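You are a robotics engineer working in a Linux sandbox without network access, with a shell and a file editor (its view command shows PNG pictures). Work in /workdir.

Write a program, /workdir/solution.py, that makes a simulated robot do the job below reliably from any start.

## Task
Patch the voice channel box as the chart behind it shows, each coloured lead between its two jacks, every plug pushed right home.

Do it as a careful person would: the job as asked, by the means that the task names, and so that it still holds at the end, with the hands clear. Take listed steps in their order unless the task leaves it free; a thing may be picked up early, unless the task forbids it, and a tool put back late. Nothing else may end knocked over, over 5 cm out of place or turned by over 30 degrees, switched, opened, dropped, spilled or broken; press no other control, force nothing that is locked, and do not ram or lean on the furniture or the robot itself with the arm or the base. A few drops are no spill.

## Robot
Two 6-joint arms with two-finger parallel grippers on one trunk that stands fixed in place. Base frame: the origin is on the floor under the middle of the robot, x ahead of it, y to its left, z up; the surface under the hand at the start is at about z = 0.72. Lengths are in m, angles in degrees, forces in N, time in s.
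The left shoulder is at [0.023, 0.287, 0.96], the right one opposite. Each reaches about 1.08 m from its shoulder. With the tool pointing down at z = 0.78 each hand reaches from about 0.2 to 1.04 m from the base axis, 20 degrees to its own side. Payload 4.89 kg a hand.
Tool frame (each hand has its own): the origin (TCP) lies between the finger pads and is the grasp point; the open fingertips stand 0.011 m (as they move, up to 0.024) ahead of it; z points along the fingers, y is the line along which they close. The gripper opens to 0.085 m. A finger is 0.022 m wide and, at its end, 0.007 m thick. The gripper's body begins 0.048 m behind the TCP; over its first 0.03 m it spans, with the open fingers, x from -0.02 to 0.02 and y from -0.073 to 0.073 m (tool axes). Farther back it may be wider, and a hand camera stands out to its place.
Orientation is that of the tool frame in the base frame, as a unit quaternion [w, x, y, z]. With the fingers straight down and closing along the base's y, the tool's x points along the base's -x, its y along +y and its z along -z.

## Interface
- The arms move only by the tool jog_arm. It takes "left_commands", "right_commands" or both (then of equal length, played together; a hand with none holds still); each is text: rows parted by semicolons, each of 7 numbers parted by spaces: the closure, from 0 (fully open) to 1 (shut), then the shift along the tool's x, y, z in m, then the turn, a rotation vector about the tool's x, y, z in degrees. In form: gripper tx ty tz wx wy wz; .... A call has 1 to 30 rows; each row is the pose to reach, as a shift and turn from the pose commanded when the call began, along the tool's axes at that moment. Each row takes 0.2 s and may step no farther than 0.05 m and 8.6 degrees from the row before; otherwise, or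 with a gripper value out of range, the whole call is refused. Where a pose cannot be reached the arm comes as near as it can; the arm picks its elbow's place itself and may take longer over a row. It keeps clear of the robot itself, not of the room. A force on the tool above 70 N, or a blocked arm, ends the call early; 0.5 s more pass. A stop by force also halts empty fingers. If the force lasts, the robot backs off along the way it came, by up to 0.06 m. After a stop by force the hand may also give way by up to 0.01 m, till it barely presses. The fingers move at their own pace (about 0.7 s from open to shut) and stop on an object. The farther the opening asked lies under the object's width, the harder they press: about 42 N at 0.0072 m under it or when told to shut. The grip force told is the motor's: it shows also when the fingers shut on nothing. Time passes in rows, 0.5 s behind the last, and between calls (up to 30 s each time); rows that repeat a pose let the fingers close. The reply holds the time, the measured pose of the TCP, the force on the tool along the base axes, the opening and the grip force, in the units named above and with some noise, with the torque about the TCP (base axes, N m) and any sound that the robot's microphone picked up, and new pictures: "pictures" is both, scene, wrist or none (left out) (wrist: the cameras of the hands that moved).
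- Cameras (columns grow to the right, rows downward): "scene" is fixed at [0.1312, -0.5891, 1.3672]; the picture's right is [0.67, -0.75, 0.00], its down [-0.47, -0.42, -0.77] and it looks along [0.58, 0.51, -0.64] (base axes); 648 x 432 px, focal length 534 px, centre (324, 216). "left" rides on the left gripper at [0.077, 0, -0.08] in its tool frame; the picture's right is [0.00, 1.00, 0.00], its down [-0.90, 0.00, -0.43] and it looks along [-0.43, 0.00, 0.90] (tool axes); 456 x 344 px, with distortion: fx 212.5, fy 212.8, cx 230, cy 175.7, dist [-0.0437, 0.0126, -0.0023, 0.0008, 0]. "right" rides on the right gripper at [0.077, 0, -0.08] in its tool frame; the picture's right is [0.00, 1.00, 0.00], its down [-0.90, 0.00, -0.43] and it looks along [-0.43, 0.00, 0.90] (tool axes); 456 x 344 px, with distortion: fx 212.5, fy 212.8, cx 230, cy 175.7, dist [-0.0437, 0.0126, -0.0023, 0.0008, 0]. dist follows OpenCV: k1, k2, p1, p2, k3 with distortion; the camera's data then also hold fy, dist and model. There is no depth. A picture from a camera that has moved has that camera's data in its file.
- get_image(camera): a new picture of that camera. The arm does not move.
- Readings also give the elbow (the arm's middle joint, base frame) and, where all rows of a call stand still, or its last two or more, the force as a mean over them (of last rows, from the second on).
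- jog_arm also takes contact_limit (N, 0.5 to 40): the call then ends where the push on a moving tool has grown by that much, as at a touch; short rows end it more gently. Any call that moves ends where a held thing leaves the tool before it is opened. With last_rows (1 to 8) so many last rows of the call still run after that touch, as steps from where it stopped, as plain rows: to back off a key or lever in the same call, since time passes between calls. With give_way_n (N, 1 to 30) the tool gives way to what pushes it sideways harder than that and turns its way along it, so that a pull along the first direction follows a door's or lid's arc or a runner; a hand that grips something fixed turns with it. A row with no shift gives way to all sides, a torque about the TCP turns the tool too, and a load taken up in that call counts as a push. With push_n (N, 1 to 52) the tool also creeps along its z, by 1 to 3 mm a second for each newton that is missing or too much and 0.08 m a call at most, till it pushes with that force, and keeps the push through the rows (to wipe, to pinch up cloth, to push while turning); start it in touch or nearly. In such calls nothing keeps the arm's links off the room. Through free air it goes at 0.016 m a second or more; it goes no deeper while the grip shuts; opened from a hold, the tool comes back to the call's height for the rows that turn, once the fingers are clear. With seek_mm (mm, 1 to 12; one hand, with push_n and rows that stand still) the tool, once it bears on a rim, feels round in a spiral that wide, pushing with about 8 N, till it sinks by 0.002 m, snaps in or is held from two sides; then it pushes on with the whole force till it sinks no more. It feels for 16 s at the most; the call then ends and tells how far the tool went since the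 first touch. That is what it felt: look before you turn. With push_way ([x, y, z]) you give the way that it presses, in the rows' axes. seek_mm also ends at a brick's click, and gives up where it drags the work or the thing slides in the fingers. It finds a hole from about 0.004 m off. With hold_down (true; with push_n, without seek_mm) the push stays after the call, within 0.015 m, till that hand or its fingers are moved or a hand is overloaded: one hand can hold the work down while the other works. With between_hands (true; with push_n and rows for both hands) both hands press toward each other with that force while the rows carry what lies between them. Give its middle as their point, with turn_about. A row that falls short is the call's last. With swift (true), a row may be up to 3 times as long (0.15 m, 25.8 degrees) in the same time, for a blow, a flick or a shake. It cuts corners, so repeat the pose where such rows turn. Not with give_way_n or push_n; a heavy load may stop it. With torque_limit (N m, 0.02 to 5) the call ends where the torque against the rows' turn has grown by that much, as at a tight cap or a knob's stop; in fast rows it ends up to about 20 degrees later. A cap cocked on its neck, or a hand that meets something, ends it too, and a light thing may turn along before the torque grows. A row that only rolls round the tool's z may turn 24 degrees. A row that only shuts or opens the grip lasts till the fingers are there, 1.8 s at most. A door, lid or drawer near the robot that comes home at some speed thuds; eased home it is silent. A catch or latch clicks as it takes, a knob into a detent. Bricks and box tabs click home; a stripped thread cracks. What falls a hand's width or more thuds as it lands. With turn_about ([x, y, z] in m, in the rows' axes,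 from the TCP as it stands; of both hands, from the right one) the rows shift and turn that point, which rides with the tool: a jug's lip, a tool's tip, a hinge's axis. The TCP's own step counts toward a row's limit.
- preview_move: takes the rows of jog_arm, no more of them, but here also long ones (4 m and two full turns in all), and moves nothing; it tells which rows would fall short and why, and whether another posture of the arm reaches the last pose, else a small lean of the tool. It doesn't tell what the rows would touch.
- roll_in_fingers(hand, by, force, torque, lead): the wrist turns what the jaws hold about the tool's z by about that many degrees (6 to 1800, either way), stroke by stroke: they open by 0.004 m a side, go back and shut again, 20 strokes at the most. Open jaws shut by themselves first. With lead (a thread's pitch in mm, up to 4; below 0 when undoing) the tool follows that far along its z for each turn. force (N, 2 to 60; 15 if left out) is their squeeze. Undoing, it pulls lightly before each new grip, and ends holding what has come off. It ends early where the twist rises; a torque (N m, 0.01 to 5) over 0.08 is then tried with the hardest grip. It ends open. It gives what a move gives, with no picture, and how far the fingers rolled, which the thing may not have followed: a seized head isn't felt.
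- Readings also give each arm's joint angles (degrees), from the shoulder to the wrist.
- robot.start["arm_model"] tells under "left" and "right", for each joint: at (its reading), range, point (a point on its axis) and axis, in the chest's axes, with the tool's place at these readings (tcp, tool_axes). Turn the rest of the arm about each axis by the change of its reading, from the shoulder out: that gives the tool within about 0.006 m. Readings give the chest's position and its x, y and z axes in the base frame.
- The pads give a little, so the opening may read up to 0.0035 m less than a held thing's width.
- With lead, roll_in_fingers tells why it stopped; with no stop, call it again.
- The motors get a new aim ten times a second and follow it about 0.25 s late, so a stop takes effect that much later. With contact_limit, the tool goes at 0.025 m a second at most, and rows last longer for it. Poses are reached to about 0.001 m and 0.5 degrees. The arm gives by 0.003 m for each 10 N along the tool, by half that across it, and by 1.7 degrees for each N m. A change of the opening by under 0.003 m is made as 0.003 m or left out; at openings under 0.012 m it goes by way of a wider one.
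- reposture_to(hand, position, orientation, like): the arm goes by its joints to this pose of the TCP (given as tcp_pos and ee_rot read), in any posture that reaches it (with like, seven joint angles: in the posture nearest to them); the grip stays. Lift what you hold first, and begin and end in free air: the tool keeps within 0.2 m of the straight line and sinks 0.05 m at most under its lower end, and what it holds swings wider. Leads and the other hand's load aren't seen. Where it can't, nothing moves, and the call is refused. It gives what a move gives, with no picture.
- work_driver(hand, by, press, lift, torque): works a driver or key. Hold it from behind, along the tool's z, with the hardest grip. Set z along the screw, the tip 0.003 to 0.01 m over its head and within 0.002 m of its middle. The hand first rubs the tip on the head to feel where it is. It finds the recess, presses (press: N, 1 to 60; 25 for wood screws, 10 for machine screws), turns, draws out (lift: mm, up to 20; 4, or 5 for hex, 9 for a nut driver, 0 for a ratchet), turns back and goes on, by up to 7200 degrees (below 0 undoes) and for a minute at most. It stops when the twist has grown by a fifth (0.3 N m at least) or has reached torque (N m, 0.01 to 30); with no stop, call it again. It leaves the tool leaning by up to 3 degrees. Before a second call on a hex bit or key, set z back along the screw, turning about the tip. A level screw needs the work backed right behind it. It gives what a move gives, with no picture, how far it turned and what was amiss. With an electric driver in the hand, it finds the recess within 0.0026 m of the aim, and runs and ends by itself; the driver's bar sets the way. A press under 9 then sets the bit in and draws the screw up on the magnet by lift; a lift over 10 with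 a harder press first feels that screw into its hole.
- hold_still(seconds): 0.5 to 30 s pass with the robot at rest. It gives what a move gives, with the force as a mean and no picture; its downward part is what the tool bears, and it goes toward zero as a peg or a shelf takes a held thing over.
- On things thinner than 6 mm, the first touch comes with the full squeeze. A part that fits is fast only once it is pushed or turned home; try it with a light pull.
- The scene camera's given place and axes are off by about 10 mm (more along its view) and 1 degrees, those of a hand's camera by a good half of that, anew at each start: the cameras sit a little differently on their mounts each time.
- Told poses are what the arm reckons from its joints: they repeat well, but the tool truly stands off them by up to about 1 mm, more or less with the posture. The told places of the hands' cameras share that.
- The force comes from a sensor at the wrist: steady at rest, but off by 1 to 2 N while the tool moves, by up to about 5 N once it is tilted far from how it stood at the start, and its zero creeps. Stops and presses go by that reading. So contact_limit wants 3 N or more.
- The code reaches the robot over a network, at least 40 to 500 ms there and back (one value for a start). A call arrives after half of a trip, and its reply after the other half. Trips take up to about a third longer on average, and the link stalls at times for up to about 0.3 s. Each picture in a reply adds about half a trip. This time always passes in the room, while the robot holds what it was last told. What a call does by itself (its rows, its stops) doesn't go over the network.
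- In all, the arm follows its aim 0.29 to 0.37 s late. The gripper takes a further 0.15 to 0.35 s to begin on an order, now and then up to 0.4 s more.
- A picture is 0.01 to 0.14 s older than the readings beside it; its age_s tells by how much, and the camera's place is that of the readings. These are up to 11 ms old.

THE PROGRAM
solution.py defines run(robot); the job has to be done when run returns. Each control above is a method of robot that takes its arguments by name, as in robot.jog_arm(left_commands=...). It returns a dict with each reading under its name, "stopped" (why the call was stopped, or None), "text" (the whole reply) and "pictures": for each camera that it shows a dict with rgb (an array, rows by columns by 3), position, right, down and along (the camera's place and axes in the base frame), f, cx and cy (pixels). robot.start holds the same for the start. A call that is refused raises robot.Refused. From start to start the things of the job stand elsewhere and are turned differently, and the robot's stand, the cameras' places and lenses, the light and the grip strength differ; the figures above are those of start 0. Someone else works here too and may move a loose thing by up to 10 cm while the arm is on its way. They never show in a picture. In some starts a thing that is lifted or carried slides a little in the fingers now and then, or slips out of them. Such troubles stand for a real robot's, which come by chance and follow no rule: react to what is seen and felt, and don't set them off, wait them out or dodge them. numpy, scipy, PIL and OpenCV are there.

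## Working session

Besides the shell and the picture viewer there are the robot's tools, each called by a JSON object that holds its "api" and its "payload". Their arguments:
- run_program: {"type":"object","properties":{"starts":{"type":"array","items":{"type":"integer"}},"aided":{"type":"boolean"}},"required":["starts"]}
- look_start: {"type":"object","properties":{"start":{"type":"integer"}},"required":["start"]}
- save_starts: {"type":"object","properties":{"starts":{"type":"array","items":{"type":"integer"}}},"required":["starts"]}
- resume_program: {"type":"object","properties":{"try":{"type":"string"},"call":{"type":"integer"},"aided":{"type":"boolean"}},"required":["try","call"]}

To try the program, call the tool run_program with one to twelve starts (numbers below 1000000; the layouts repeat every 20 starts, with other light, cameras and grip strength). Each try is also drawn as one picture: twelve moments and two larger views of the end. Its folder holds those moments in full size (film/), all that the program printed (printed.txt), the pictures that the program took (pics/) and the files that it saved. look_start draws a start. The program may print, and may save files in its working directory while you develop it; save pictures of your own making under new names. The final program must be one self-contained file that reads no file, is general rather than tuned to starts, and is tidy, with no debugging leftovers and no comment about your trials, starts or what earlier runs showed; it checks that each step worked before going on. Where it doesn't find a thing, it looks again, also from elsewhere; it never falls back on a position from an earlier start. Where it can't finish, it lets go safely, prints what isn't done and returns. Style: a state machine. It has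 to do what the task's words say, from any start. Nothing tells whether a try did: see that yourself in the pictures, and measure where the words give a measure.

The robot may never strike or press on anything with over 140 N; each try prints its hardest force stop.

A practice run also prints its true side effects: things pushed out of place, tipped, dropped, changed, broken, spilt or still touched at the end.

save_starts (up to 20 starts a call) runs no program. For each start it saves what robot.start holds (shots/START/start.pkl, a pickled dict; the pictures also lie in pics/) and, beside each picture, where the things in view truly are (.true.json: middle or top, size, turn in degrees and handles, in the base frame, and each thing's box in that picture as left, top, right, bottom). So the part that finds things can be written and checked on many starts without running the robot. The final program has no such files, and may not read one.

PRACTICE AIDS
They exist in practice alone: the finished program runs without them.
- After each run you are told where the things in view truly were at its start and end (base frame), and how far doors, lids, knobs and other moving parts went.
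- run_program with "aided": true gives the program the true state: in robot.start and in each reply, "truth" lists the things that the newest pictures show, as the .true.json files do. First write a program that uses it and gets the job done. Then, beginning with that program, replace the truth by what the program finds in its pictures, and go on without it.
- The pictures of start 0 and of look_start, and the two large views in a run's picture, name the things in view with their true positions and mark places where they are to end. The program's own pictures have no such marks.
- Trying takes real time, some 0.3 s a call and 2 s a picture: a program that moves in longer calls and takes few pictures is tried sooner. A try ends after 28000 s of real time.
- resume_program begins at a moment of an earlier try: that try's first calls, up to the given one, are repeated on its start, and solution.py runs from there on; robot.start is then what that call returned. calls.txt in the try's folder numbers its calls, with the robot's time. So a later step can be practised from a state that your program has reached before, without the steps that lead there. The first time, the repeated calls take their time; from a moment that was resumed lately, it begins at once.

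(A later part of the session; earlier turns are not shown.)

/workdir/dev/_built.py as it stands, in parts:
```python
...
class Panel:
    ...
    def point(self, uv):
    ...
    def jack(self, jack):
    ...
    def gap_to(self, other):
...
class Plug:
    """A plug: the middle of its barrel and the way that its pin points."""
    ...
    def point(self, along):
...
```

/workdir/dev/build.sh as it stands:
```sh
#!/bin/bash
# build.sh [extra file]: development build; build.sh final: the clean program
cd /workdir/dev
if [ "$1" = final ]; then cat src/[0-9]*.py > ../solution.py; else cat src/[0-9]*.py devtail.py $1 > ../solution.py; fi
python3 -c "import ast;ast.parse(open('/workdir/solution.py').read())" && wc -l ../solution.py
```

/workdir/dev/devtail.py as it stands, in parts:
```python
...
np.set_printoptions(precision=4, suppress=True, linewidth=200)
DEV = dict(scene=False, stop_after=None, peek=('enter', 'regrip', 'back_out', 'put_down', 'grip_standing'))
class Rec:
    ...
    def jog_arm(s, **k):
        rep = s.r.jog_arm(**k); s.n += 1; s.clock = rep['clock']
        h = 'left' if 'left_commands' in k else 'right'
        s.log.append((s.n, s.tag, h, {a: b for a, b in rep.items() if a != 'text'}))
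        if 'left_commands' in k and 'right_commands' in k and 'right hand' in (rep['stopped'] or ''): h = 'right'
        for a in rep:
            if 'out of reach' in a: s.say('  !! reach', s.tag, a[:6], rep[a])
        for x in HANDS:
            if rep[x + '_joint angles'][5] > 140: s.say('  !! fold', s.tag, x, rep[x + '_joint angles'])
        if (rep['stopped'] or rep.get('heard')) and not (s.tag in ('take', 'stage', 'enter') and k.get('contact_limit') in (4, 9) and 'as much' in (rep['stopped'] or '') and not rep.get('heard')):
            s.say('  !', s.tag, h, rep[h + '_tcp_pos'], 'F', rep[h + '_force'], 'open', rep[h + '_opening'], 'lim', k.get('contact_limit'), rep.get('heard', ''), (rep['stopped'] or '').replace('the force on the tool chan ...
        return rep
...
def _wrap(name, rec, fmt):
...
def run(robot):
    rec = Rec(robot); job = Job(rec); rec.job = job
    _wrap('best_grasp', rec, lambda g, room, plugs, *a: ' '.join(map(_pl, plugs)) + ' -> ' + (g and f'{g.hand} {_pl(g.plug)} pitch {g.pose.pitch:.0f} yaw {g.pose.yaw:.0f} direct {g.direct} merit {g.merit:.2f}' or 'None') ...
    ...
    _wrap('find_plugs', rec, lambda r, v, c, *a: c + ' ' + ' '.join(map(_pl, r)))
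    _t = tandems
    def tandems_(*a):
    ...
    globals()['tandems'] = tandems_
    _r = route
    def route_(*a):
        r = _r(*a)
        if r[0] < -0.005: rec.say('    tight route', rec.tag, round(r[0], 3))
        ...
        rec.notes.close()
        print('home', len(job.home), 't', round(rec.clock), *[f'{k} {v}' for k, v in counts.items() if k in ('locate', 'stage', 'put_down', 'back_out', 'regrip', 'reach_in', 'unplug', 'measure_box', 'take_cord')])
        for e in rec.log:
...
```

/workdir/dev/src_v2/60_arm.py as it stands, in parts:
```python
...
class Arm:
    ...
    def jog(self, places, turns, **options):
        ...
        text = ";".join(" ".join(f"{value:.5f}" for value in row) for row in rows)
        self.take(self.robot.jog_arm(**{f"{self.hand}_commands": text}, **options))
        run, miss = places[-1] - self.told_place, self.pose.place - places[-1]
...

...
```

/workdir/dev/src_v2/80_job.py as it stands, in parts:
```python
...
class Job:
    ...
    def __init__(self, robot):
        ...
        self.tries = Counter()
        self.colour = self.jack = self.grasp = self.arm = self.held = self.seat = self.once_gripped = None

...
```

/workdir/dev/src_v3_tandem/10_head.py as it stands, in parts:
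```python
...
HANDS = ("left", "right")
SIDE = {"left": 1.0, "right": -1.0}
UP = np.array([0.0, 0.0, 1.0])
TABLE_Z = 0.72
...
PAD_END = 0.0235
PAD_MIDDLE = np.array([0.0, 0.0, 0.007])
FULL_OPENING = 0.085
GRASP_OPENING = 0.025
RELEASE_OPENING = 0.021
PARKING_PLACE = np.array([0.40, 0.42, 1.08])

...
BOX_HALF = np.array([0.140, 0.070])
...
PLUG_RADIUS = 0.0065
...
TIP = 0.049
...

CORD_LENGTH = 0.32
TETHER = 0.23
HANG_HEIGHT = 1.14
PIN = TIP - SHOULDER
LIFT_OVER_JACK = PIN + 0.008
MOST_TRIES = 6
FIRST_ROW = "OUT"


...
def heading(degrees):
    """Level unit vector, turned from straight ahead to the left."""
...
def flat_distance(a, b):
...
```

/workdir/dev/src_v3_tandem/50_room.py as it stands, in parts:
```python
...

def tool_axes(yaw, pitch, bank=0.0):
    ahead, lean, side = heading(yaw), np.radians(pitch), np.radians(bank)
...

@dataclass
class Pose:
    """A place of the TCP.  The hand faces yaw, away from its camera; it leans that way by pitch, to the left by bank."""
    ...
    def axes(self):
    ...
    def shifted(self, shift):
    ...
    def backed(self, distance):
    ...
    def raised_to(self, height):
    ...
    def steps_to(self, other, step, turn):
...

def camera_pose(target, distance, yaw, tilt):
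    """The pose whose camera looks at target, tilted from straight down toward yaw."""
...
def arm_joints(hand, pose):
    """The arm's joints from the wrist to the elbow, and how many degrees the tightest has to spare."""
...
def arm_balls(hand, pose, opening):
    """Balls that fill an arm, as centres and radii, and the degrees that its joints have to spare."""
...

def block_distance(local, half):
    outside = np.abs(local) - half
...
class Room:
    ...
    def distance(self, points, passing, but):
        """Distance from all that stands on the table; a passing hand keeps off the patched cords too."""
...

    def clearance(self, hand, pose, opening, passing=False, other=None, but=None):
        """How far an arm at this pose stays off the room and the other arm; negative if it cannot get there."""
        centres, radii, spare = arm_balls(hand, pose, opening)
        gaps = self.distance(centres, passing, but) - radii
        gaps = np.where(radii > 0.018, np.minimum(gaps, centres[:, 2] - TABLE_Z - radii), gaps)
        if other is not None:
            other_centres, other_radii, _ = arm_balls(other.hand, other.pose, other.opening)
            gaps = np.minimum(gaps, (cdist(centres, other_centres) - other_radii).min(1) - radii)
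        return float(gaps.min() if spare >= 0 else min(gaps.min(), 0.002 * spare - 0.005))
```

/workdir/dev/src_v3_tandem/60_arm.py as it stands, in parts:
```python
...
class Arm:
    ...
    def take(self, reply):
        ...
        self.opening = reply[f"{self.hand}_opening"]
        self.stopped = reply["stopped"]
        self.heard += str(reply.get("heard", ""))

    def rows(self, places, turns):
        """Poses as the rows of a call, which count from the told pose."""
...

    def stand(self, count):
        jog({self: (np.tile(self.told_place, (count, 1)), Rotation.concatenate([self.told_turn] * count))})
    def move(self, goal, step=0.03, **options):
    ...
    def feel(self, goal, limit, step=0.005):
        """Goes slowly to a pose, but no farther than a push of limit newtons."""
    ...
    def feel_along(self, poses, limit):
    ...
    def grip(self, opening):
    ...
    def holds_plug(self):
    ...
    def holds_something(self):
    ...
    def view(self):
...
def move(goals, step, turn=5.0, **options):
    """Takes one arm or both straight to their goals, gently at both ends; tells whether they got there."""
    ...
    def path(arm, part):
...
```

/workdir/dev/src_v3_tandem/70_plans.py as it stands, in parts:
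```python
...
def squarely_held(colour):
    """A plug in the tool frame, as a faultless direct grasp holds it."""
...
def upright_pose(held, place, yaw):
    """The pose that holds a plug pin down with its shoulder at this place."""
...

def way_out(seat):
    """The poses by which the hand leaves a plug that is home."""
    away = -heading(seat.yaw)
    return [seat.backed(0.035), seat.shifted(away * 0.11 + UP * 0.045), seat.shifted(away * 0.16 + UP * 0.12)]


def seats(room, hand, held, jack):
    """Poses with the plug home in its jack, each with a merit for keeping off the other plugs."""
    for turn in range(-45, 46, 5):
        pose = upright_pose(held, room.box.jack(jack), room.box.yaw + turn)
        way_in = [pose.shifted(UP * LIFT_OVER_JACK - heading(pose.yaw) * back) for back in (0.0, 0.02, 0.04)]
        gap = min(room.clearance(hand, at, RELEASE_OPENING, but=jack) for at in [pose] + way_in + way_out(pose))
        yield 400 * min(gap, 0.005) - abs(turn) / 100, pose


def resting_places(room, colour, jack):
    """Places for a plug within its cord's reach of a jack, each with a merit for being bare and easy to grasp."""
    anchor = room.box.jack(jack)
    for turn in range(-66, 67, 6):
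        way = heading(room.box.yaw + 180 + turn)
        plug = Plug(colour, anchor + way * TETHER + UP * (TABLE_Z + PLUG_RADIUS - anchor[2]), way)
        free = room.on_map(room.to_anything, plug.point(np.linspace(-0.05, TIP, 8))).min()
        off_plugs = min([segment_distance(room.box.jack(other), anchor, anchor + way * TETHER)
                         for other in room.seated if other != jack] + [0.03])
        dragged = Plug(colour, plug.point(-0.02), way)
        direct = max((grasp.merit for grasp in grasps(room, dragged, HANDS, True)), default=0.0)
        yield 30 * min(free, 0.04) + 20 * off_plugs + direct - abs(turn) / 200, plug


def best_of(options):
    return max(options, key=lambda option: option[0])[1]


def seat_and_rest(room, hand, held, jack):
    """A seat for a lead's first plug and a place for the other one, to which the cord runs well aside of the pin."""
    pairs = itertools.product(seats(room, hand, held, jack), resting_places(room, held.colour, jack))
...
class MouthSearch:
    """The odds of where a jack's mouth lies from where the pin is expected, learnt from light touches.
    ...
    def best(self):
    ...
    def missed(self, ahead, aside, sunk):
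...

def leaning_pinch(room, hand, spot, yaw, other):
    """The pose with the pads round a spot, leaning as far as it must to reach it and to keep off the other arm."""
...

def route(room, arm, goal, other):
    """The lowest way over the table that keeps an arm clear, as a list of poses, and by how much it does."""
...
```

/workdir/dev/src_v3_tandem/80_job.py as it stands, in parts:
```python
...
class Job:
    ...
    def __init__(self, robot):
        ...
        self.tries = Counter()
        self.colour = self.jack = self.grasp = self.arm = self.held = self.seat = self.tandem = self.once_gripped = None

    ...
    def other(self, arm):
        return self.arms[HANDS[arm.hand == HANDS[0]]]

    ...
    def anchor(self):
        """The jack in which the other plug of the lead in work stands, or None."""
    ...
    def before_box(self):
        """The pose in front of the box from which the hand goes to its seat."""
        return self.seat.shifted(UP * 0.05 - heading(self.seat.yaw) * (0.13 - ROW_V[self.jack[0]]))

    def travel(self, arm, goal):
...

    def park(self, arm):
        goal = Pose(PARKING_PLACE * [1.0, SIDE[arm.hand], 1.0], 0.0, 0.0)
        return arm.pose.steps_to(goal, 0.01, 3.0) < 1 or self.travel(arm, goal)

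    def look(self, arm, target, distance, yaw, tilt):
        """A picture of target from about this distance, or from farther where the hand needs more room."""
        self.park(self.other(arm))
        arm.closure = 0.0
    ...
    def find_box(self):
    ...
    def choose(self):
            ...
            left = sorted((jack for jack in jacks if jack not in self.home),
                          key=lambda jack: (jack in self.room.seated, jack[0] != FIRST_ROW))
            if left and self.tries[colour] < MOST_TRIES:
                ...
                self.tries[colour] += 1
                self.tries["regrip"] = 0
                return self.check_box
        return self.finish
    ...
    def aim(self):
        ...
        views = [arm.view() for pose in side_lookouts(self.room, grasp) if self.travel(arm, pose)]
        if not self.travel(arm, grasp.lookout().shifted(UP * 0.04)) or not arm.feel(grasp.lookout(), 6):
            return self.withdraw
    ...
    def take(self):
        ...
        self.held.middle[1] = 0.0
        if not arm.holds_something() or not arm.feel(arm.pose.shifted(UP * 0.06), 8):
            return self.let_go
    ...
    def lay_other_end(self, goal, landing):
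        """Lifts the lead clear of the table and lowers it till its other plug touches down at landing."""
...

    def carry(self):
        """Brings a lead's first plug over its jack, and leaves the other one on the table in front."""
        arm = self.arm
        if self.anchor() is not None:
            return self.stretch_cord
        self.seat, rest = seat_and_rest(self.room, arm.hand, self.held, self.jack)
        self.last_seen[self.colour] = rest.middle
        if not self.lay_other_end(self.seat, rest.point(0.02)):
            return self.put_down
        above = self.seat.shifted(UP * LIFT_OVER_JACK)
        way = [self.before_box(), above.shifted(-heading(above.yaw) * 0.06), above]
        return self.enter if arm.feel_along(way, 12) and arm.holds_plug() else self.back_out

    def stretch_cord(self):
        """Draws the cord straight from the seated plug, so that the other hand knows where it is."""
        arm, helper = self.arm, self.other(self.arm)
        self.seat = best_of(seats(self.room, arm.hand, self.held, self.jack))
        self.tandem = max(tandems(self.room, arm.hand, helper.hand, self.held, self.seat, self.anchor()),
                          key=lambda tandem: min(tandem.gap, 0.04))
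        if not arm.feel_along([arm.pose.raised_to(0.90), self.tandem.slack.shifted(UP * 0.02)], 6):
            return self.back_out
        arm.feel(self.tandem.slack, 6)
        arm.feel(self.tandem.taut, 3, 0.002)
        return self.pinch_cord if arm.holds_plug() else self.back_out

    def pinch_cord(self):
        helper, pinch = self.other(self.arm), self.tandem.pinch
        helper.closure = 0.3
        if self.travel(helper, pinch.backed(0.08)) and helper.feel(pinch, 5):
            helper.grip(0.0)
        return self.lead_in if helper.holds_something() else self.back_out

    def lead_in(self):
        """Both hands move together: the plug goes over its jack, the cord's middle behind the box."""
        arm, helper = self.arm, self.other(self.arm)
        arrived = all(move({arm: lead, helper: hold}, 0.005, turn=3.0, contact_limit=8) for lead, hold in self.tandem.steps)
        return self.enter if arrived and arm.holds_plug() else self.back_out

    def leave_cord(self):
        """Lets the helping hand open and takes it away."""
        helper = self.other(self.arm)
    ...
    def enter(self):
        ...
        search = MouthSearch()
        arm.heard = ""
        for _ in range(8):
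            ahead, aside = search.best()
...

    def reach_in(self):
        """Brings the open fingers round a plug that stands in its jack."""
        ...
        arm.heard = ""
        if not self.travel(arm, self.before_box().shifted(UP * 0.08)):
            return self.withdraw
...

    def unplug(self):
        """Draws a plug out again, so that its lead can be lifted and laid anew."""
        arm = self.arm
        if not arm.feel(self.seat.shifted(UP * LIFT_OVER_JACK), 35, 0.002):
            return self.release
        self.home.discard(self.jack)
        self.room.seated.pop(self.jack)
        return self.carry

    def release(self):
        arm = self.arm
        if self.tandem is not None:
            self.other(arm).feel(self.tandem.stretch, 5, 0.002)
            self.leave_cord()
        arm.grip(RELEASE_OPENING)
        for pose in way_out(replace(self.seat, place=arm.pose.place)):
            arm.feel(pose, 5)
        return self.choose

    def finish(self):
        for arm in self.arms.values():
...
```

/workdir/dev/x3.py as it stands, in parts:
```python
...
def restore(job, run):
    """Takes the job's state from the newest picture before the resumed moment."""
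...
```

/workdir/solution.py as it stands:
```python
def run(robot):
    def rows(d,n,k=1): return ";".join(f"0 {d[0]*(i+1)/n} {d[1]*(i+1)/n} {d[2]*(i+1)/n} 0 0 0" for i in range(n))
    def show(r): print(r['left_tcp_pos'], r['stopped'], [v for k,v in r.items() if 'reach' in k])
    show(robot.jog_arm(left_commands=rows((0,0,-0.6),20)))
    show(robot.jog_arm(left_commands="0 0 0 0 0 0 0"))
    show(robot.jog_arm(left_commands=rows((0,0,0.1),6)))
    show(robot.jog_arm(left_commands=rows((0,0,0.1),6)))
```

```bash
cd /workdir/dev && cp src_v2/60_arm.py src/60_arm.py && python3 - <<'E'
def sub(f,*pairs):
    s=open(f).read()
    for a,b in pairs:
        if isinstance(a,tuple):
            i=s.index(a[0]); j=s.index(a[1],i); s=s[:i]+b+s[j:]
        else:
            assert s.count(a)==1,(f,a,s.count(a)); s=s.replace(a,b)
    open(f,'w').write(s)
open('ed.py','w').write('''def sub(f,*pairs):
    s=open(f).read()
    for a,b in pairs:
        if isinstance(a,tuple):
            i=s.index(a[0]); j=s.index(a[1],i); s=s[:i]+b+s[j:]
        else:
            assert s.count(a)==1,(f,a,s.count(a)); s=s.replace(a,b)
    open(f,'w').write(s)
''')
v2=open('src_v2/50_room.py').read()
sub('src/50_room.py',
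 (('def tool_axes','def camera_pose'), v2[v2.index('def tool_axes'):v2.index('def camera_pose')]),
 (('@dataclass\nclass Posture','def block_distance'), '''def other_hand(hand):
    return HANDS[hand == HANDS[0]]


def parking_pose(hand):
    return Pose(PARKING_PLACE * [1.0, SIDE[hand], 1.0], 0.0, 0.0)


PARKED = {hand: arm_balls(hand, parking_pose(hand), FULL_OPENING) for hand in HANDS}


'''),
 (('    def clearance(','        return float(gaps.min() if'), '''    def clearance(self, hand, pose, opening, passing=False, other=None, but=None):
        """How far an arm stays off the room and the other arm (parked, unless given); negative if it cannot get there."""
        centres, radii, spare = arm_balls(hand, pose, opening)
        gaps = self.distance(centres, passing, but) - radii
        gaps = np.where(radii > 0.018, np.minimum(gaps, centres[:, 2] - TABLE_Z - radii), gaps)
        other_centres, other_radii, _ = arm_balls(other.hand, other.pose, other.opening) if other else PARKED[other_hand(hand)]
        gaps = np.minimum(gaps, (cdist(centres, other_centres) - other_radii).min(1) - radii - ARMS_APART)
'''))
sub('src/10_head.py',
 ('PAD_MIDDLE = np.array([0.0, 0.0, 0.007])\n',''),
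 ('PARKING_PLACE = np.array([0.40, 0.42, 1.08])','PARKING_PLACE = np.array([0.34, 0.56, 1.10])\nARMS_APART = 0.03'),
 ('CORD_LENGTH = 0.32\n',''),
 ('LIFT_OVER_JACK = PIN + 0.008\n','LIFT_OVER_JACK = PIN + 0.005\nLIFT_OVER_CORDS = PIN + 0.075\n'),
 ('FIRST_ROW = "OUT"\n','MOST_SWEEPS = 4\n'))
sub('src/60_arm.py',
 (('        self.take(self.robot.jog_arm(','    def stand('), '''        reply = self.robot.jog_arm(**{f"{self.hand}_commands": text}, **options)
        self.take(reply)
        run, miss = places[-1] - self.told_place, self.pose.place - places[-1]
        turn_miss = (turns[-1].inv() * self.turn).as_rotvec()
        close = np.linalg.norm(miss) < 0.006 and np.linalg.norm(turn_miss) < 0.05
        if "row's line" in (self.stopped or "") and np.linalg.norm(rows[-1, 4:]) < 1:
            self.told_place, self.told_turn = places[-1] + run * (miss @ run) / max(run @ run, 1e-12), turns[-1]
        elif self.stopped or ("out of reach" in reply["text"] and not close):
            self.told_place, self.told_turn = self.pose.place, self.turn
        else:
            trust = np.interp(np.linalg.norm(run), [0.0, 0.2], [0.15, 0.6]) * (self.force < 8)
            self.told_place = places[-1] + trust * miss
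            self.told_turn = turns[-1] * Rotation.from_rotvec(trust * turn_miss)
        return close and not self.stopped

'''),
 ('        self.stopped = reply["stopped"]\n','        self.force = np.linalg.norm(reply[f"{self.hand}_force"])\n        self.stopped = reply["stopped"]\n'))
sub('src/70_plans.py',
 (('def leaning_pinch','def route('), ''),
 (('def way_out(','def resting_places'), '''def way_out(seat):
    """The poses by which the hand leaves a plug that is home, with the fingers trailing over the cords."""
    away = -heading(seat.yaw)
    return [seat.backed(0.03), seat.shifted(away * 0.11 + UP * 0.045), seat.shifted(away * 0.19 + UP * 0.10)]


def way_out_of_loop(seat):
    """The same for a hand over whose back a cord has fallen: it stands upright, so that the cord slides off."""
    return [seat.backed(0.03)] + [Pose(seat.place - heading(seat.yaw) * back + UP * rise, seat.yaw, pitch)
                                  for back, rise, pitch in ((0.09, 0.03, 0), (0.17, 0.0, -15), (0.25, 0.02, -15))]


def seats(room, hand, held, jack):
    """Poses with the plug home in its jack, each with a merit for keeping off the other plugs."""
    for turn in range(-45, 46, 5):
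        pose = upright_pose(held, room.box.jack(jack), room.box.yaw + turn)
        way = [pose, pose.shifted(UP * PIN / 2), pose.shifted(UP * LIFT_OVER_CORDS)] + way_out(pose)
        gap = min(room.clearance(hand, at, RELEASE_OPENING, but=jack) for at in way)
        yield 400 * min(gap, 0.005) - abs(turn) / 100, pose


def sweeps(room, hand, skim, jack, turn):
    """Four strokes of the pin along the panel, away from its jack and as long as there is room."""
    spot = room.box.jack(jack)
    for way in map(heading, room.box.yaw + turn + np.arange(0, 360, 90)):
        def free(length):
            uv = room.box.axes() @ (spot + way * length - room.box.middle)
            return (np.all(np.abs(uv) < BOX_HALF - 0.003)
                    and all(flat_distance(spot + way * length, room.box.jack(other)) > 0.017 for other in room.seated)
                    and room.clearance(hand, skim.shifted(way * length), 2 * PLUG_RADIUS) > 0.001)

        yield skim.shifted(way * max(itertools.takewhile(free, np.arange(0.004, 0.045, 0.002)), default=0.0))


'''))
sub('src/80_job.py',
 ('self.seat = self.tandem = self.once_gripped','self.seat = self.once_gripped'),
 ('return self.arms[HANDS[arm.hand == HANDS[0]]]','return self.arms[other_hand(arm.hand)]'),
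 ('return self.seat.shifted(UP * 0.05 - heading','return self.seat.shifted(UP * LIFT_OVER_CORDS - heading'),
 (('    def park(','    def look('), '''    def park(self, arm):
        goal = parking_pose(arm.hand)
        if arm.pose.steps_to(goal, 0.01, 3.0) > 1 and not self.travel(arm, goal):
            arm.feel(arm.pose.shifted(heading(90 * SIDE[arm.hand]) * 0.08 + UP * 0.02), 5)
            self.travel(arm, goal)

'''),
 ('jack[0] != FIRST_ROW))','jack[0] == "IN"))'),
 ('self.tries["regrip"] = 0\n','self.tries["push"] = 0\n'),
 ('''        if not arm.holds_something() or not arm.feel(arm.pose.shifted(UP * 0.06), 8):''',
  '''        if not arm.holds_something() or not arm.feel(arm.pose.shifted(UP * 0.06 - self.grasp.plug.way * 0.02), 8):'''),
 (('    def carry(self)','    def reach_in('), '''    def carry(self):
        """Brings the plug before the box; a lead's other plug is left on the table in front, if it is still loose."""
        arm = self.arm
        if self.anchor() is None:
            self.seat, rest = seat_and_rest(self.room, arm.hand, self.held, self.jack)
            self.last_seen[self.colour] = rest.middle
            lifted = self.lay_other_end(self.seat, rest.point(0.02))
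        else:
            self.seat = best_of(seats(self.room, arm.hand, self.held, self.jack))
            lifted = arm.feel(arm.pose.raised_to(self.before_box().place[2]), 8)
        return self.line_up if lifted and arm.feel(self.before_box(), 8) and arm.holds_plug() else self.put_down

    def line_up(self):
        """Makes sure that the box still stands where it stood, and takes the plug over the cords to its jack."""
        arm = self.arm
        panel = find_box(arm.view(), self.room.box)
        if panel is not None and panel.gap_to(self.room.box) > 0.003:
            self.room.box = panel
            self.seat = best_of(seats(self.room, arm.hand, self.held, self.jack))
        return self.enter if arm.feel(self.seat.shifted(UP * LIFT_OVER_CORDS), 8) else self.back_out

    def back_out(self):
        """Takes a plug that would not go in away from the box, to be grasped anew."""
        arm = self.arm
        if not arm.holds_something():
            return self.let_go
        arm.feel_along([arm.pose.raised_to(self.before_box().place[2]), self.before_box()], 8)
        return self.stage

    def enter(self):
        """Feels for the jack's mouth; each try allows for another turn of the plug in the fingers."""
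        arm, held, yaw = self.arm, self.held, self.seat.yaw
        search = MouthSearch()
        for _ in range(8):
            ahead, aside = search.best()
            self.held = Plug(held.colour, held.middle, Rotation.from_rotvec([0.0, ahead / TIP, 0.0]).apply(held.way))
            self.seat = upright_pose(self.held, self.room.box.jack(self.jack) + heading(yaw + 90) * aside, yaw)
            above = self.seat.shifted(UP * LIFT_OVER_JACK)
            if not arm.feel(above, 9):
                break
            arm.feel(above.shifted(-UP * 0.015), 9, 0.001)
            if self.depth() > 0.007:
                return self.push
            if not arm.holds_plug():
                break
            search.missed(ahead, aside, self.depth())
            arm.move(above)
        return self.back_out

    def push(self):
        """Pushes the plug till it snaps in.  If it has slid in the fingers it is taken anew, else a cord is in the way."""
        arm = self.arm
        arm.heard = ""
        arm.feel(replace(self.seat, place=arm.told_place - UP * (PIN + 0.014 - self.depth())), 27, 0.002)
        if arm.force > 8:
            arm.move(replace(self.seat, place=arm.pose.place + UP * 0.001))
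        if self.depth() < 0.010 and arm.holds_plug():
            return self.back_out
        self.room.seated[self.jack] = self.colour
        if "snap" in arm.heard:
            self.home.add(self.jack)
            return self.release
        self.tries["push"] += 1
        if self.tries["push"] > 2 * MOST_SWEEPS + 1:
            return self.release
        self.once_gripped = self.push if self.tries["push"] % 2 else self.sweep
        return self.regrip

    def regrip(self):
        """Lets the plug stand in its jack and takes it anew, squarely and high enough to push it home."""
        arm = self.arm
        depth = min(self.depth(), 0.025)
        arm.grip(RELEASE_OPENING)
        self.held = squarely_held(self.colour)
        self.seat = upright_pose(self.held, self.room.box.jack(self.jack), self.seat.yaw)
        arm.feel(self.seat.shifted(UP * (PIN - depth)), 8)
        return self.grip_standing

    def draw_out(self):
        if not self.arm.feel(self.seat.shifted(UP * (LIFT_OVER_JACK + 0.005)), 35, 0.002) or not self.arm.holds_plug():
            return False
        self.home.discard(self.jack)
        self.room.seated.pop(self.jack)
        return True

    def sweep(self):
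        """Draws the plug out and over the cord that lay under it, then sweeps the cords off the jack with its pin."""
        arm = self.arm
        if not self.draw_out():
            return self.release
        beside = self.seat.shifted(heading(self.seat.yaw + 90) * 0.006 * (-1) ** (self.tries["push"] // 2))
        if not arm.feel_along([self.seat.shifted(UP * LIFT_OVER_CORDS), beside.shifted(UP * (PIN + 0.008))], 8):
            return self.back_out
        arm.feel(beside.shifted(UP * (PIN - 0.008)), 4, 0.001)
        self.held = replace(self.held, middle=self.held.point(-self.depth()))
        self.seat = upright_pose(self.held, self.room.box.jack(self.jack), self.seat.yaw)
        skim = self.seat.shifted(UP * (PIN + 0.0008))
        arm.move(skim)
        for end in sweeps(self.room, arm.hand, skim, self.jack, 45 * (self.tries["push"] // 2)):
            arm.feel(end, 4, 0.003)
            arm.move(skim, 0.006)
        return self.enter if arm.holds_plug() else self.back_out

'''),
 ('self.before_box().shifted(UP * 0.08)):','self.before_box().shifted(UP * 0.03)):'),
 ('        arm.heard = ""\n        if not self.travel','        if not self.travel'),
 (('    def unplug(','    def finish('), '''    def unplug(self):
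        """Draws a plug out again, so that its lead can be lifted and laid anew."""
        return self.carry if self.draw_out() else self.release

    def release(self):
        """Opens the hand and takes it away; where a cord holds it back, it returns and tries the other way out."""
        arm = self.arm
        arm.grip(RELEASE_OPENING)
        seat = replace(self.seat, place=arm.pose.place)
        for way in [way_out(seat), way_out_of_loop(seat)] * 2:
            passed = list(itertools.takewhile(lambda pose: arm.feel(pose, 4), way))
            if len(passed) == len(way):
                break
            for pose in passed[::-1]:
                arm.move(pose, 0.01)
        return self.choose

'''))
sub('devtail.py',
 (('    _t = tandems','    _r = route'), ''),
 ("peek=('enter', 'regrip', 'back_out', 'put_down', 'grip_standing')", "peek=('push', 'regrip', 'back_out', 'put_down')"),
 ("'measure_box', 'take_cord'","'measure_box', 'sweep'"),
 ("    _r = route\n", "    _wrap('find_box', rec, lambda p, v, near=None: f'{rec.tag} ' + (f'{p.gap_to(near) * 1e3:.1f}' if p and near else str(p and 'ok')))\n    _r = route\n"),
 ("('take', 'stage', 'enter')", "('take', 'stage', 'enter', 'sweep')"))
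E
./build.sh && python3 - <<'E'
import sys; sys.path.insert(0,'/workdir/dev')
from lib import *
print(arm_joints('left',parking_pose('left')))
E
```

```text
1527 ../solution.py
(array([[ 0.34  ,  0.56  ,  1.342 ],
       [ 0.2783,  0.4817,  1.342 ],
       [ 0.1736,  0.5642,  1.342 ],
       [-0.0689,  0.2564,  1.3305]]), np.float64(42.34103500344965))
```

```bash
cd /workdir/dev && sed -i 's/PARKING_PLACE = np.array(\[0.34, 0.56, 1.10\])/PARKING_PLACE = np.array([0.39, 0.56, 1.10])/' src/10_head.py && cat resume.py - > x3.py <<'E'
def dev_first(job):
    for run in (15, 21):
        try: restore(job, run); break
        except RuntimeError: pass
    job.seat = upright_pose(job.held, job.room.box.jack(job.jack), job.arm.pose.yaw)
    return job.enter
DEV.update(stop_after=('release', 1), peek=('push', 'regrip', 'enter', 'sweep'))
E
./build.sh x3.py
```

```text
1561 ../solution.py
```

{"api": "resume_program", "payload": {"try": "015_start2", "call": 221, "aided": true}}

```text
start 2: the program ran to its end; ended at 594 s after 1 calls; force stops 0; side effects: jumper white b is still touched; picture: runs/029_start2/film.png
truly, at the start (base frame, m): red jumper lead middle [0.769, 0.211, 0.723]; red jumper plug middle [0.661, 0.216, 0.727], turned -124.0 degrees; red jumper plug middle [0.681, 0.245, 0.727], turned -124.0 degrees; yellow jumper lead middle [0.806, -0.269, 0.723]; yellow jumper plug middle [0.693, -0.294, 0.727], turned -68.0 degrees; yellow jumper plug middle [0.706, -0.328, 0.727], turned -68.0 degrees; white jumper lead middle [0.721, 0.297, 0.723]; white jumper plug middle [0.604, 0.304, 0.727], turned -102.0 degrees; white jumper plug middle [0.612, 0.339, 0.727], turned -102.0 degrees; blue jumper lead middle [0.564, -0.143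, 0.723]; blue jumper plug middle [0.486, -0.056, 0.727], turned -129.0 degrees; blue jumper plug middle [0.464, -0.084, 0.727], turned -129.0 degrees; tall diffuser block middle [0.735, 0.425, 0.772], turned -94.0 degrees; low diffuser block middle [0.66, 0.425, 0.747], turned -88.0 degrees; low diffuser block middle [0.585, 0.425, 0.747], turned -87.0 degrees; medium diffuser block middle [0.66, 0.5, 0.76], turned -87.0 degrees
truly, at the end (base frame, m): red jumper lead middle [0.769, 0.211, 0.723]; red jumper plug middle [0.661, 0.216, 0.727], turned -124.0 degrees; red jumper plug middle [0.681, 0.245, 0.727], turned -124.0 degrees; yellow jumper lead middle [0.806, -0.269, 0.723]; yellow jumper plug middle [0.693, -0.294, 0.727], turned -68.0 degrees; yellow jumper plug middle [0.706, -0.328, 0.727], turned -68.0 degrees; white jumper lead middle [0.671, -0.024, 0.808]; white jumper plug middle [0.691, -0.037, 0.775], turned -113.0 degrees; white jumper plug middle [0.658, 0.01, 0.808], turned 132.0 degrees; blue jumper lead middle [0.681, -0.015, 0.791]; blue jumper plug middle [0.698, 0.004, 0.772], turned -59.0 degrees; blue jumper plug middle [0.643, -0.071, 0.772], turned 125.0 degrees; voice channel box middle [0.699, 0.024, 0.743], turned -99.0 degrees; voice chain chart middle [0.915, 0.025, 0.853], turned -93.0 degrees; low diffuser block middle [0.585, 0.425, 0.747], turned -87.0 degrees; medium diffuser block middle [0.66, 0.5, 0.76], turned -87.0 degrees
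 "solution.py", line 1511, in run
    if rec.tag not in ('choose', 'check_box', 'aim', 'take', 'withdraw'): rec.say(rec.tag, job.colour, job.jack, _true(rec, job) if rec.tag in ('enter', 'push', 'release', 'regrip', 'grip_standing', 'back_out', 'unplug') else '')
                                                                                                                 ~~~~~^^^^^^^^^^
  File "solution.py", line 1471, in _true
    r = [e[3] for e in rec.log if 'clock' in e[3]][-1] if rec.log else {}
        ~~~~~~~~~~~~~~~~~~~~~~~~~~~~~~~~~~~~~~~~~~^^^^
IndexError: list index out of range

proud r[-45, -45] y[-45, -45] w[3, 36] home 2 t 0
```

{"api": "resume_program", "payload": {"try": "015_start3", "call": 115, "aided": true}}

```text
start 3: the program ran to its end; ended at 324 s after 1 calls; force stops 0; side effects: jumper blue a is still touched; picture: runs/030_start3/film.png
truly, at the start (base frame, m): red jumper lead middle [0.689, 0.175, 0.723]; red jumper plug middle [0.573, 0.16, 0.727], turned -91.0 degrees; red jumper plug middle [0.574, 0.196, 0.727], turned -91.0 degrees; yellow jumper lead middle [0.766, -0.402, 0.723]; yellow jumper plug middle [0.668, -0.339, 0.727], turned -113.0 degrees; yellow jumper plug middle [0.654, -0.372, 0.727], turned -113.0 degrees; white jumper lead middle [0.779, 0.306, 0.723]; white jumper plug middle [0.665, 0.281, 0.727], turned -87.0 degrees; white jumper plug middle [0.663, 0.317, 0.727], turned -87.0 degrees; blue jumper lead middle [0.633, -0.199, 0.723]; blue jumper plug middle [0.52, -0.206, 0.727], turned -50.0 degrees; blue jumper plug middle [0.543, -0.233, 0.727], turned -50.0 degrees; low diffuser block middle [0.585, 0.375, 0.747], turned -87.0 degrees; voice channel box middle [0.674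, -0.048, 0.743], turned -85.0 degrees; low diffuser block middle [0.66, 0.375, 0.747], turned -88.0 degrees; tall diffuser block middle [0.735, 0.375, 0.772], turned -94.0 degrees
truly, at the end (base frame, m): red jumper lead middle [0.689, 0.175, 0.723]; red jumper plug middle [0.573, 0.16, 0.727], turned -91.0 degrees; red jumper plug middle [0.574, 0.196, 0.727], turned -91.0 degrees; yellow jumper lead middle [0.766, -0.402, 0.723]; yellow jumper plug middle [0.668, -0.339, 0.727], turned -113.0 degrees; yellow jumper plug middle [0.654, -0.372, 0.727], turned -113.0 degrees; white jumper lead middle [0.779, 0.306, 0.723]; white jumper plug middle [0.665, 0.281, 0.727], turned -87.0 degrees; white jumper plug middle [0.663, 0.317, 0.727], turned -87.0 degrees; blue jumper lead middle [0.658, -0.13, 0.814]; blue jumper plug middle [0.644, -0.155, 0.808], turned -85.0 degrees; blue jumper plug middle [0.678, -0.069, 0.772], turned -125.0 degrees; voice channel box middle [0.674, -0.048, 0.743], turned -85.0 degrees; voice chain chart middle [0.909, -0.105, 0.853], turned -88.0 degrees; low diffuser block middle [0.585, 0.375, 0.747], turned -87.0 degrees; bell dome middle [0.63, -0.535, 0.729], turned -90.0 degrees
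 "solution.py", line 1511, in run
    if rec.tag not in ('choose', 'check_box', 'aim', 'take', 'withdraw'): rec.say(rec.tag, job.colour, job.jack, _true(rec, job) if rec.tag in ('enter', 'push', 'release', 'regrip', 'grip_standing', 'back_out', 'unplug') else '')
                                                                                                                 ~~~~~^^^^^^^^^^
  File "solution.py", line 1471, in _true
    r = [e[3] for e in rec.log if 'clock' in e[3]][-1] if rec.log else {}
        ~~~~~~~~~~~~~~~~~~~~~~~~~~~~~~~~~~~~~~~~~~^^^^
IndexError: list index out of range

proud r[-45, -45] y[-45, -45] w[-45, -45] b[36, 0] home 1 t 0
```

{"api": "resume_program", "payload": {"try": "021_start5", "call": 494, "aided": true}}

```text
start 5: the program ran to its end; ended at 1343 s after 1 calls; force stops 0; side effects: jumper yellow a is still touched; picture: runs/031_start5/film.png
truly, at the start (base frame, m): red jumper lead middle [0.661, 0.218, 0.723]; red jumper plug middle [0.572, 0.155, 0.727], turned -51.0 degrees; red jumper plug middle [0.549, 0.183, 0.727], turned -51.0 degrees; yellow jumper lead middle [0.814, -0.395, 0.723]; yellow jumper plug middle [0.702, -0.365, 0.727], turned -96.0 degrees; yellow jumper plug middle [0.698, -0.401, 0.727], turned -96.0 degrees; white jumper lead middle [0.812, 0.297, 0.723]; white jumper plug middle [0.704, 0.256, 0.727], turned -78.0 degrees; white jumper plug middle [0.696, 0.291, 0.727], turned -78.0 degrees; blue jumper lead middle [0.624, -0.158, 0.724]; blue jumper plug middle [0.537, -0.101, 0.727], turned -75.0 degrees; blue jumper plug middle [0.546, -0.135, 0.727], turned -75.0 degrees; tall diffuser block middle [0.785, 0.375, 0.772], turned -94.0 degrees; low diffuser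 block middle [0.71, 0.375, 0.747], turned -88.0 degrees; low diffuser block middle [0.635, 0.375, 0.747], turned -87.0 degrees; medium diffuser block middle [0.71, 0.45, 0.76], turned -87.0 degrees
truly, at the end (base frame, m): red jumper lead middle [0.661, 0.218, 0.723]; red jumper plug middle [0.572, 0.155, 0.727], turned -51.0 degrees; red jumper plug middle [0.549, 0.183, 0.727], turned -51.0 degrees; yellow jumper lead middle [0.675, -0.049, 0.89]; yellow jumper plug middle [0.672, -0.093, 0.81], turned 127.0 degrees; yellow jumper plug middle [0.725, -0.017, 0.772], turned -144.0 degrees; white jumper lead middle [0.667, -0.108, 0.811]; white jumper plug middle [0.713, -0.098, 0.776], turned -111.0 degrees; white jumper plug middle [0.678, -0.052, 0.772], turned 130.0 degrees; blue jumper lead middle [0.679, -0.091, 0.785]; blue jumper plug middle [0.719, -0.058, 0.772], turned -137.0 degrees; blue jumper plug middle [0.666, -0.133, 0.772], turned 120.0 degrees; voice channel box middle [0.72, -0.037, 0.743], turned -98.0 degrees; voice chain chart middle [0.968, -0.022, 0.853], turned -91.0 degrees; hinge post middle [0.501, -0.527, 0.741], turned -90.0 degrees; china door knob middle [0.42, -0.6, 0.733], turned -90.0 degrees
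 "solution.py", line 1511, in run
    if rec.tag not in ('choose', 'check_box', 'aim', 'take', 'withdraw'): rec.say(rec.tag, job.colour, job.jack, _true(rec, job) if rec.tag in ('enter', 'push', 'release', 'regrip', 'grip_standing', 'back_out', 'unplug') else '')
                                                                                                                 ~~~~~^^^^^^^^^^
  File "solution.py", line 1471, in _true
    r = [e[3] for e in rec.log if 'clock' in e[3]][-1] if rec.log else {}
        ~~~~~~~~~~~~~~~~~~~~~~~~~~~~~~~~~~~~~~~~~~^^^^
IndexError: list index out of range

proud r[-45, -45] y[38, 0] w[4, 0] home 4 t 0
```

```bash
cd /workdir/dev && sed -i "s/r = \[e\[3\] for e in rec.log if 'clock' in e\[3\]\]\[-1\] if rec.log else {}/r = ([{}] + [e[3] for e in rec.log if 'truth' in e[3]])[-1]/" devtail.py && ./build.sh x3.py
cat > n.sh <<'E'
#!/bin/bash
# n.sh run [start]: compact notes
for f in /workdir/runs/$(printf %03d $1)_start${2:-*}/notes.txt; do echo "== $f" | sed 's/.*runs.//'; grep -v -E "find_plugs|best_grasp|measure_plug|seat_and_rest|find_box|calibrate|read_chart|survey" $f | sed -E "s/ [0-9]+s\]/]/; s/\('(I|O)[A-Z]*', ([0-9])\)/\1\2/; s/stopped in row ([0-9]+) \([a-z]+ hand\):/r\1/; s/ open 0.0/ o/; s/ +/ /g" | cut -c1-150; done
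E
chmod +x n.sh
```

```text
1561 ../solution.py
```

{"api": "resume_program", "payload": {"try": "015_start2", "call": 221, "aided": true}}

```text
start 2: the program ran to its end; ended at 891 s after 136 calls; force stops 0; side effects: none; picture: runs/032_start2/film.png
truly, at the start (base frame, m): red jumper lead middle [0.769, 0.211, 0.723]; red jumper plug middle [0.661, 0.216, 0.727], turned -124.0 degrees; red jumper plug middle [0.681, 0.245, 0.727], turned -124.0 degrees; yellow jumper lead middle [0.806, -0.269, 0.723]; yellow jumper plug middle [0.693, -0.294, 0.727], turned -68.0 degrees; yellow jumper plug middle [0.706, -0.328, 0.727], turned -68.0 degrees; white jumper lead middle [0.721, 0.297, 0.723]; white jumper plug middle [0.604, 0.304, 0.727], turned -102.0 degrees; white jumper plug middle [0.612, 0.339, 0.727], turned -102.0 degrees; blue jumper lead middle [0.564, -0.143, 0.723]; blue jumper plug middle [0.486, -0.056, 0.727], turned -129.0 degrees; blue jumper plug middle [0.464, -0.084, 0.727], turned -129.0 degrees; tall diffuser block middle [0.735, 0.425, 0.772], turned -94.0 degrees; low diffuser block middle [0.66, 0.425, 0.747], turned -88.0 degrees; low diffuser block middle [0.585, 0.425, 0.747], turned -87.0 degrees; medium diffuser block middle [0.66, 0.5, 0.76], turned -87.0 degrees
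truly, at the end (base frame, m): red jumper lead middle [0.769, 0.211, 0.723]; red jumper plug middle [0.661, 0.216, 0.727], turned -124.0 degrees; red jumper plug middle [0.681, 0.245, 0.727], turned -124.0 degrees; yellow jumper lead middle [0.806, -0.269, 0.723]; yellow jumper plug middle [0.693, -0.294, 0.727], turned -68.0 degrees; yellow jumper plug middle [0.706, -0.328, 0.727], turned -68.0 degrees; white jumper lead middle [0.669, -0.028, 0.798]; white jumper plug middle [0.691, -0.037, 0.776], turned -113.0 degrees; white jumper plug middle [0.656, 0.01, 0.775], turned 126.0 degrees; blue jumper lead middle [0.68, -0.014, 0.791]; blue jumper plug middle [0.698, 0.004, 0.772], turned -59.0 degrees; blue jumper plug middle [0.643, -0.071, 0.772], turned 124.0 degrees; voice channel box middle [0.699, 0.024, 0.743], turned -99.0 degrees; low diffuser block middle [0.585, 0.425, 0.747], turned -87.0 degrees; short diffuser block middle [0.585, 0.5, 0.735], turned -94.0 degrees; medium diffuser block middle [0.66, 0.5, 0.76], turned -87.0 degrees
proud r[-45, -45] y[-45, -45] w[4, 3] home 2 t 891 regrip 9 sweep 4
```

{"api": "resume_program", "payload": {"try": "015_start3", "call": 115, "aided": true}}

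```text
start 3: the program ran to its end; ended at 434 s after 48 calls; force stops 0; side effects: none; picture: runs/033_start3/film.png
truly, at the start (base frame, m): red jumper lead middle [0.689, 0.175, 0.723]; red jumper plug middle [0.573, 0.16, 0.727], turned -91.0 degrees; red jumper plug middle [0.574, 0.196, 0.727], turned -91.0 degrees; yellow jumper lead middle [0.766, -0.402, 0.723]; yellow jumper plug middle [0.668, -0.339, 0.727], turned -113.0 degrees; yellow jumper plug middle [0.654, -0.372, 0.727], turned -113.0 degrees; white jumper lead middle [0.779, 0.306, 0.723]; white jumper plug middle [0.665, 0.281, 0.727], turned -87.0 degrees; white jumper plug middle [0.663, 0.317, 0.727], turned -87.0 degrees; blue jumper lead middle [0.633, -0.199, 0.723]; blue jumper plug middle [0.52, -0.206, 0.727], turned -50.0 degrees; blue jumper plug middle [0.543, -0.233, 0.727], turned -50.0 degrees; low diffuser block middle [0.585, 0.375, 0.747], turned -87.0 degrees; voice channel box middle [0.674, -0.048, 0.743], turned -85.0 degrees; low diffuser block middle [0.66, 0.375, 0.747], turned -88.0 degrees; tall diffuser block middle [0.735, 0.375, 0.772], turned -94.0 degrees
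truly, at the end (base frame, m): red jumper lead middle [0.689, 0.175, 0.723]; red jumper plug middle [0.573, 0.16, 0.727], turned -91.0 degrees; red jumper plug middle [0.574, 0.196, 0.727], turned -91.0 degrees; yellow jumper lead middle [0.766, -0.402, 0.723]; yellow jumper plug middle [0.668, -0.339, 0.727], turned -113.0 degrees; yellow jumper plug middle [0.654, -0.372, 0.727], turned -113.0 degrees; white jumper lead middle [0.779, 0.306, 0.723]; white jumper plug middle [0.665, 0.281, 0.727], turned -87.0 degrees; white jumper plug middle [0.663, 0.317, 0.727], turned -87.0 degrees; blue jumper lead middle [0.652, -0.127, 0.806]; blue jumper plug middle [0.644, -0.154, 0.772], turned -85.0 degrees; blue jumper plug middle [0.678, -0.069, 0.772], turned -125.0 degrees; voice channel box middle [0.674, -0.048, 0.743], turned -85.0 degrees; low diffuser block middle [0.585, 0.375, 0.747], turned -87.0 degrees; hinge post middle [0.451, -0.527, 0.741], turned -90.0 degrees; short diffuser block middle [0.585, 0.45, 0.735], turned -94.0 degrees
proud r[-45, -45] y[-45, -45] w[-45, -45] home 2 t 434 regrip 2 sweep 1
```

{"api": "resume_program", "payload": {"try": "021_start5", "call": 494, "aided": true}}

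```text
start 5: the program ran to its end; ended at 1583 s after 98 calls; force stops 0; side effects: none; picture: runs/034_start5/film.png
truly, at the start (base frame, m): red jumper lead middle [0.661, 0.218, 0.723]; red jumper plug middle [0.572, 0.155, 0.727], turned -51.0 degrees; red jumper plug middle [0.549, 0.183, 0.727], turned -51.0 degrees; yellow jumper lead middle [0.814, -0.395, 0.723]; yellow jumper plug middle [0.702, -0.365, 0.727], turned -96.0 degrees; yellow jumper plug middle [0.698, -0.401, 0.727], turned -96.0 degrees; white jumper lead middle [0.812, 0.297, 0.723]; white jumper plug middle [0.704, 0.256, 0.727], turned -78.0 degrees; white jumper plug middle [0.696, 0.291, 0.727], turned -78.0 degrees; blue jumper lead middle [0.624, -0.158, 0.724]; blue jumper plug middle [0.537, -0.101, 0.727], turned -75.0 degrees; blue jumper plug middle [0.546, -0.135, 0.727], turned -75.0 degrees; tall diffuser block middle [0.785, 0.375, 0.772], turned -94.0 degrees; low diffuser block middle [0.71, 0.375, 0.747], turned -88.0 degrees; low diffuser block middle [0.635, 0.375, 0.747], turned -87.0 degrees; medium diffuser block middle [0.71, 0.45, 0.76], turned -87.0 degrees
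truly, at the end (base frame, m): red jumper lead middle [0.661, 0.218, 0.723]; red jumper plug middle [0.572, 0.155, 0.727], turned -51.0 degrees; red jumper plug middle [0.549, 0.183, 0.727], turned -51.0 degrees; yellow jumper lead middle [0.671, -0.06, 0.872]; yellow jumper plug middle [0.672, -0.092, 0.772], turned 128.0 degrees; yellow jumper plug middle [0.725, -0.017, 0.772], turned -144.0 degrees; white jumper lead middle [0.662, -0.098, 0.813]; white jumper plug middle [0.713, -0.098, 0.776], turned -110.0 degrees; white jumper plug middle [0.678, -0.051, 0.772], turned 131.0 degrees; blue jumper lead middle [0.681, -0.092, 0.786]; blue jumper plug middle [0.719, -0.058, 0.772], turned -136.0 degrees; blue jumper plug middle [0.666, -0.133, 0.772], turned 115.0 degrees; voice channel box middle [0.72, -0.037, 0.743], turned -98.0 degrees; hinge post middle [0.501, -0.527, 0.741], turned -90.0 degrees; china door knob middle [0.42, -0.6, 0.733], turned -90.0 degrees; frame thumb nut middle [0.42, -0.665, 0.727], turned -90.0 degrees
proud r[-45, -45] w[4, 0] home 5 t 1583 regrip 6 sweep 3
```

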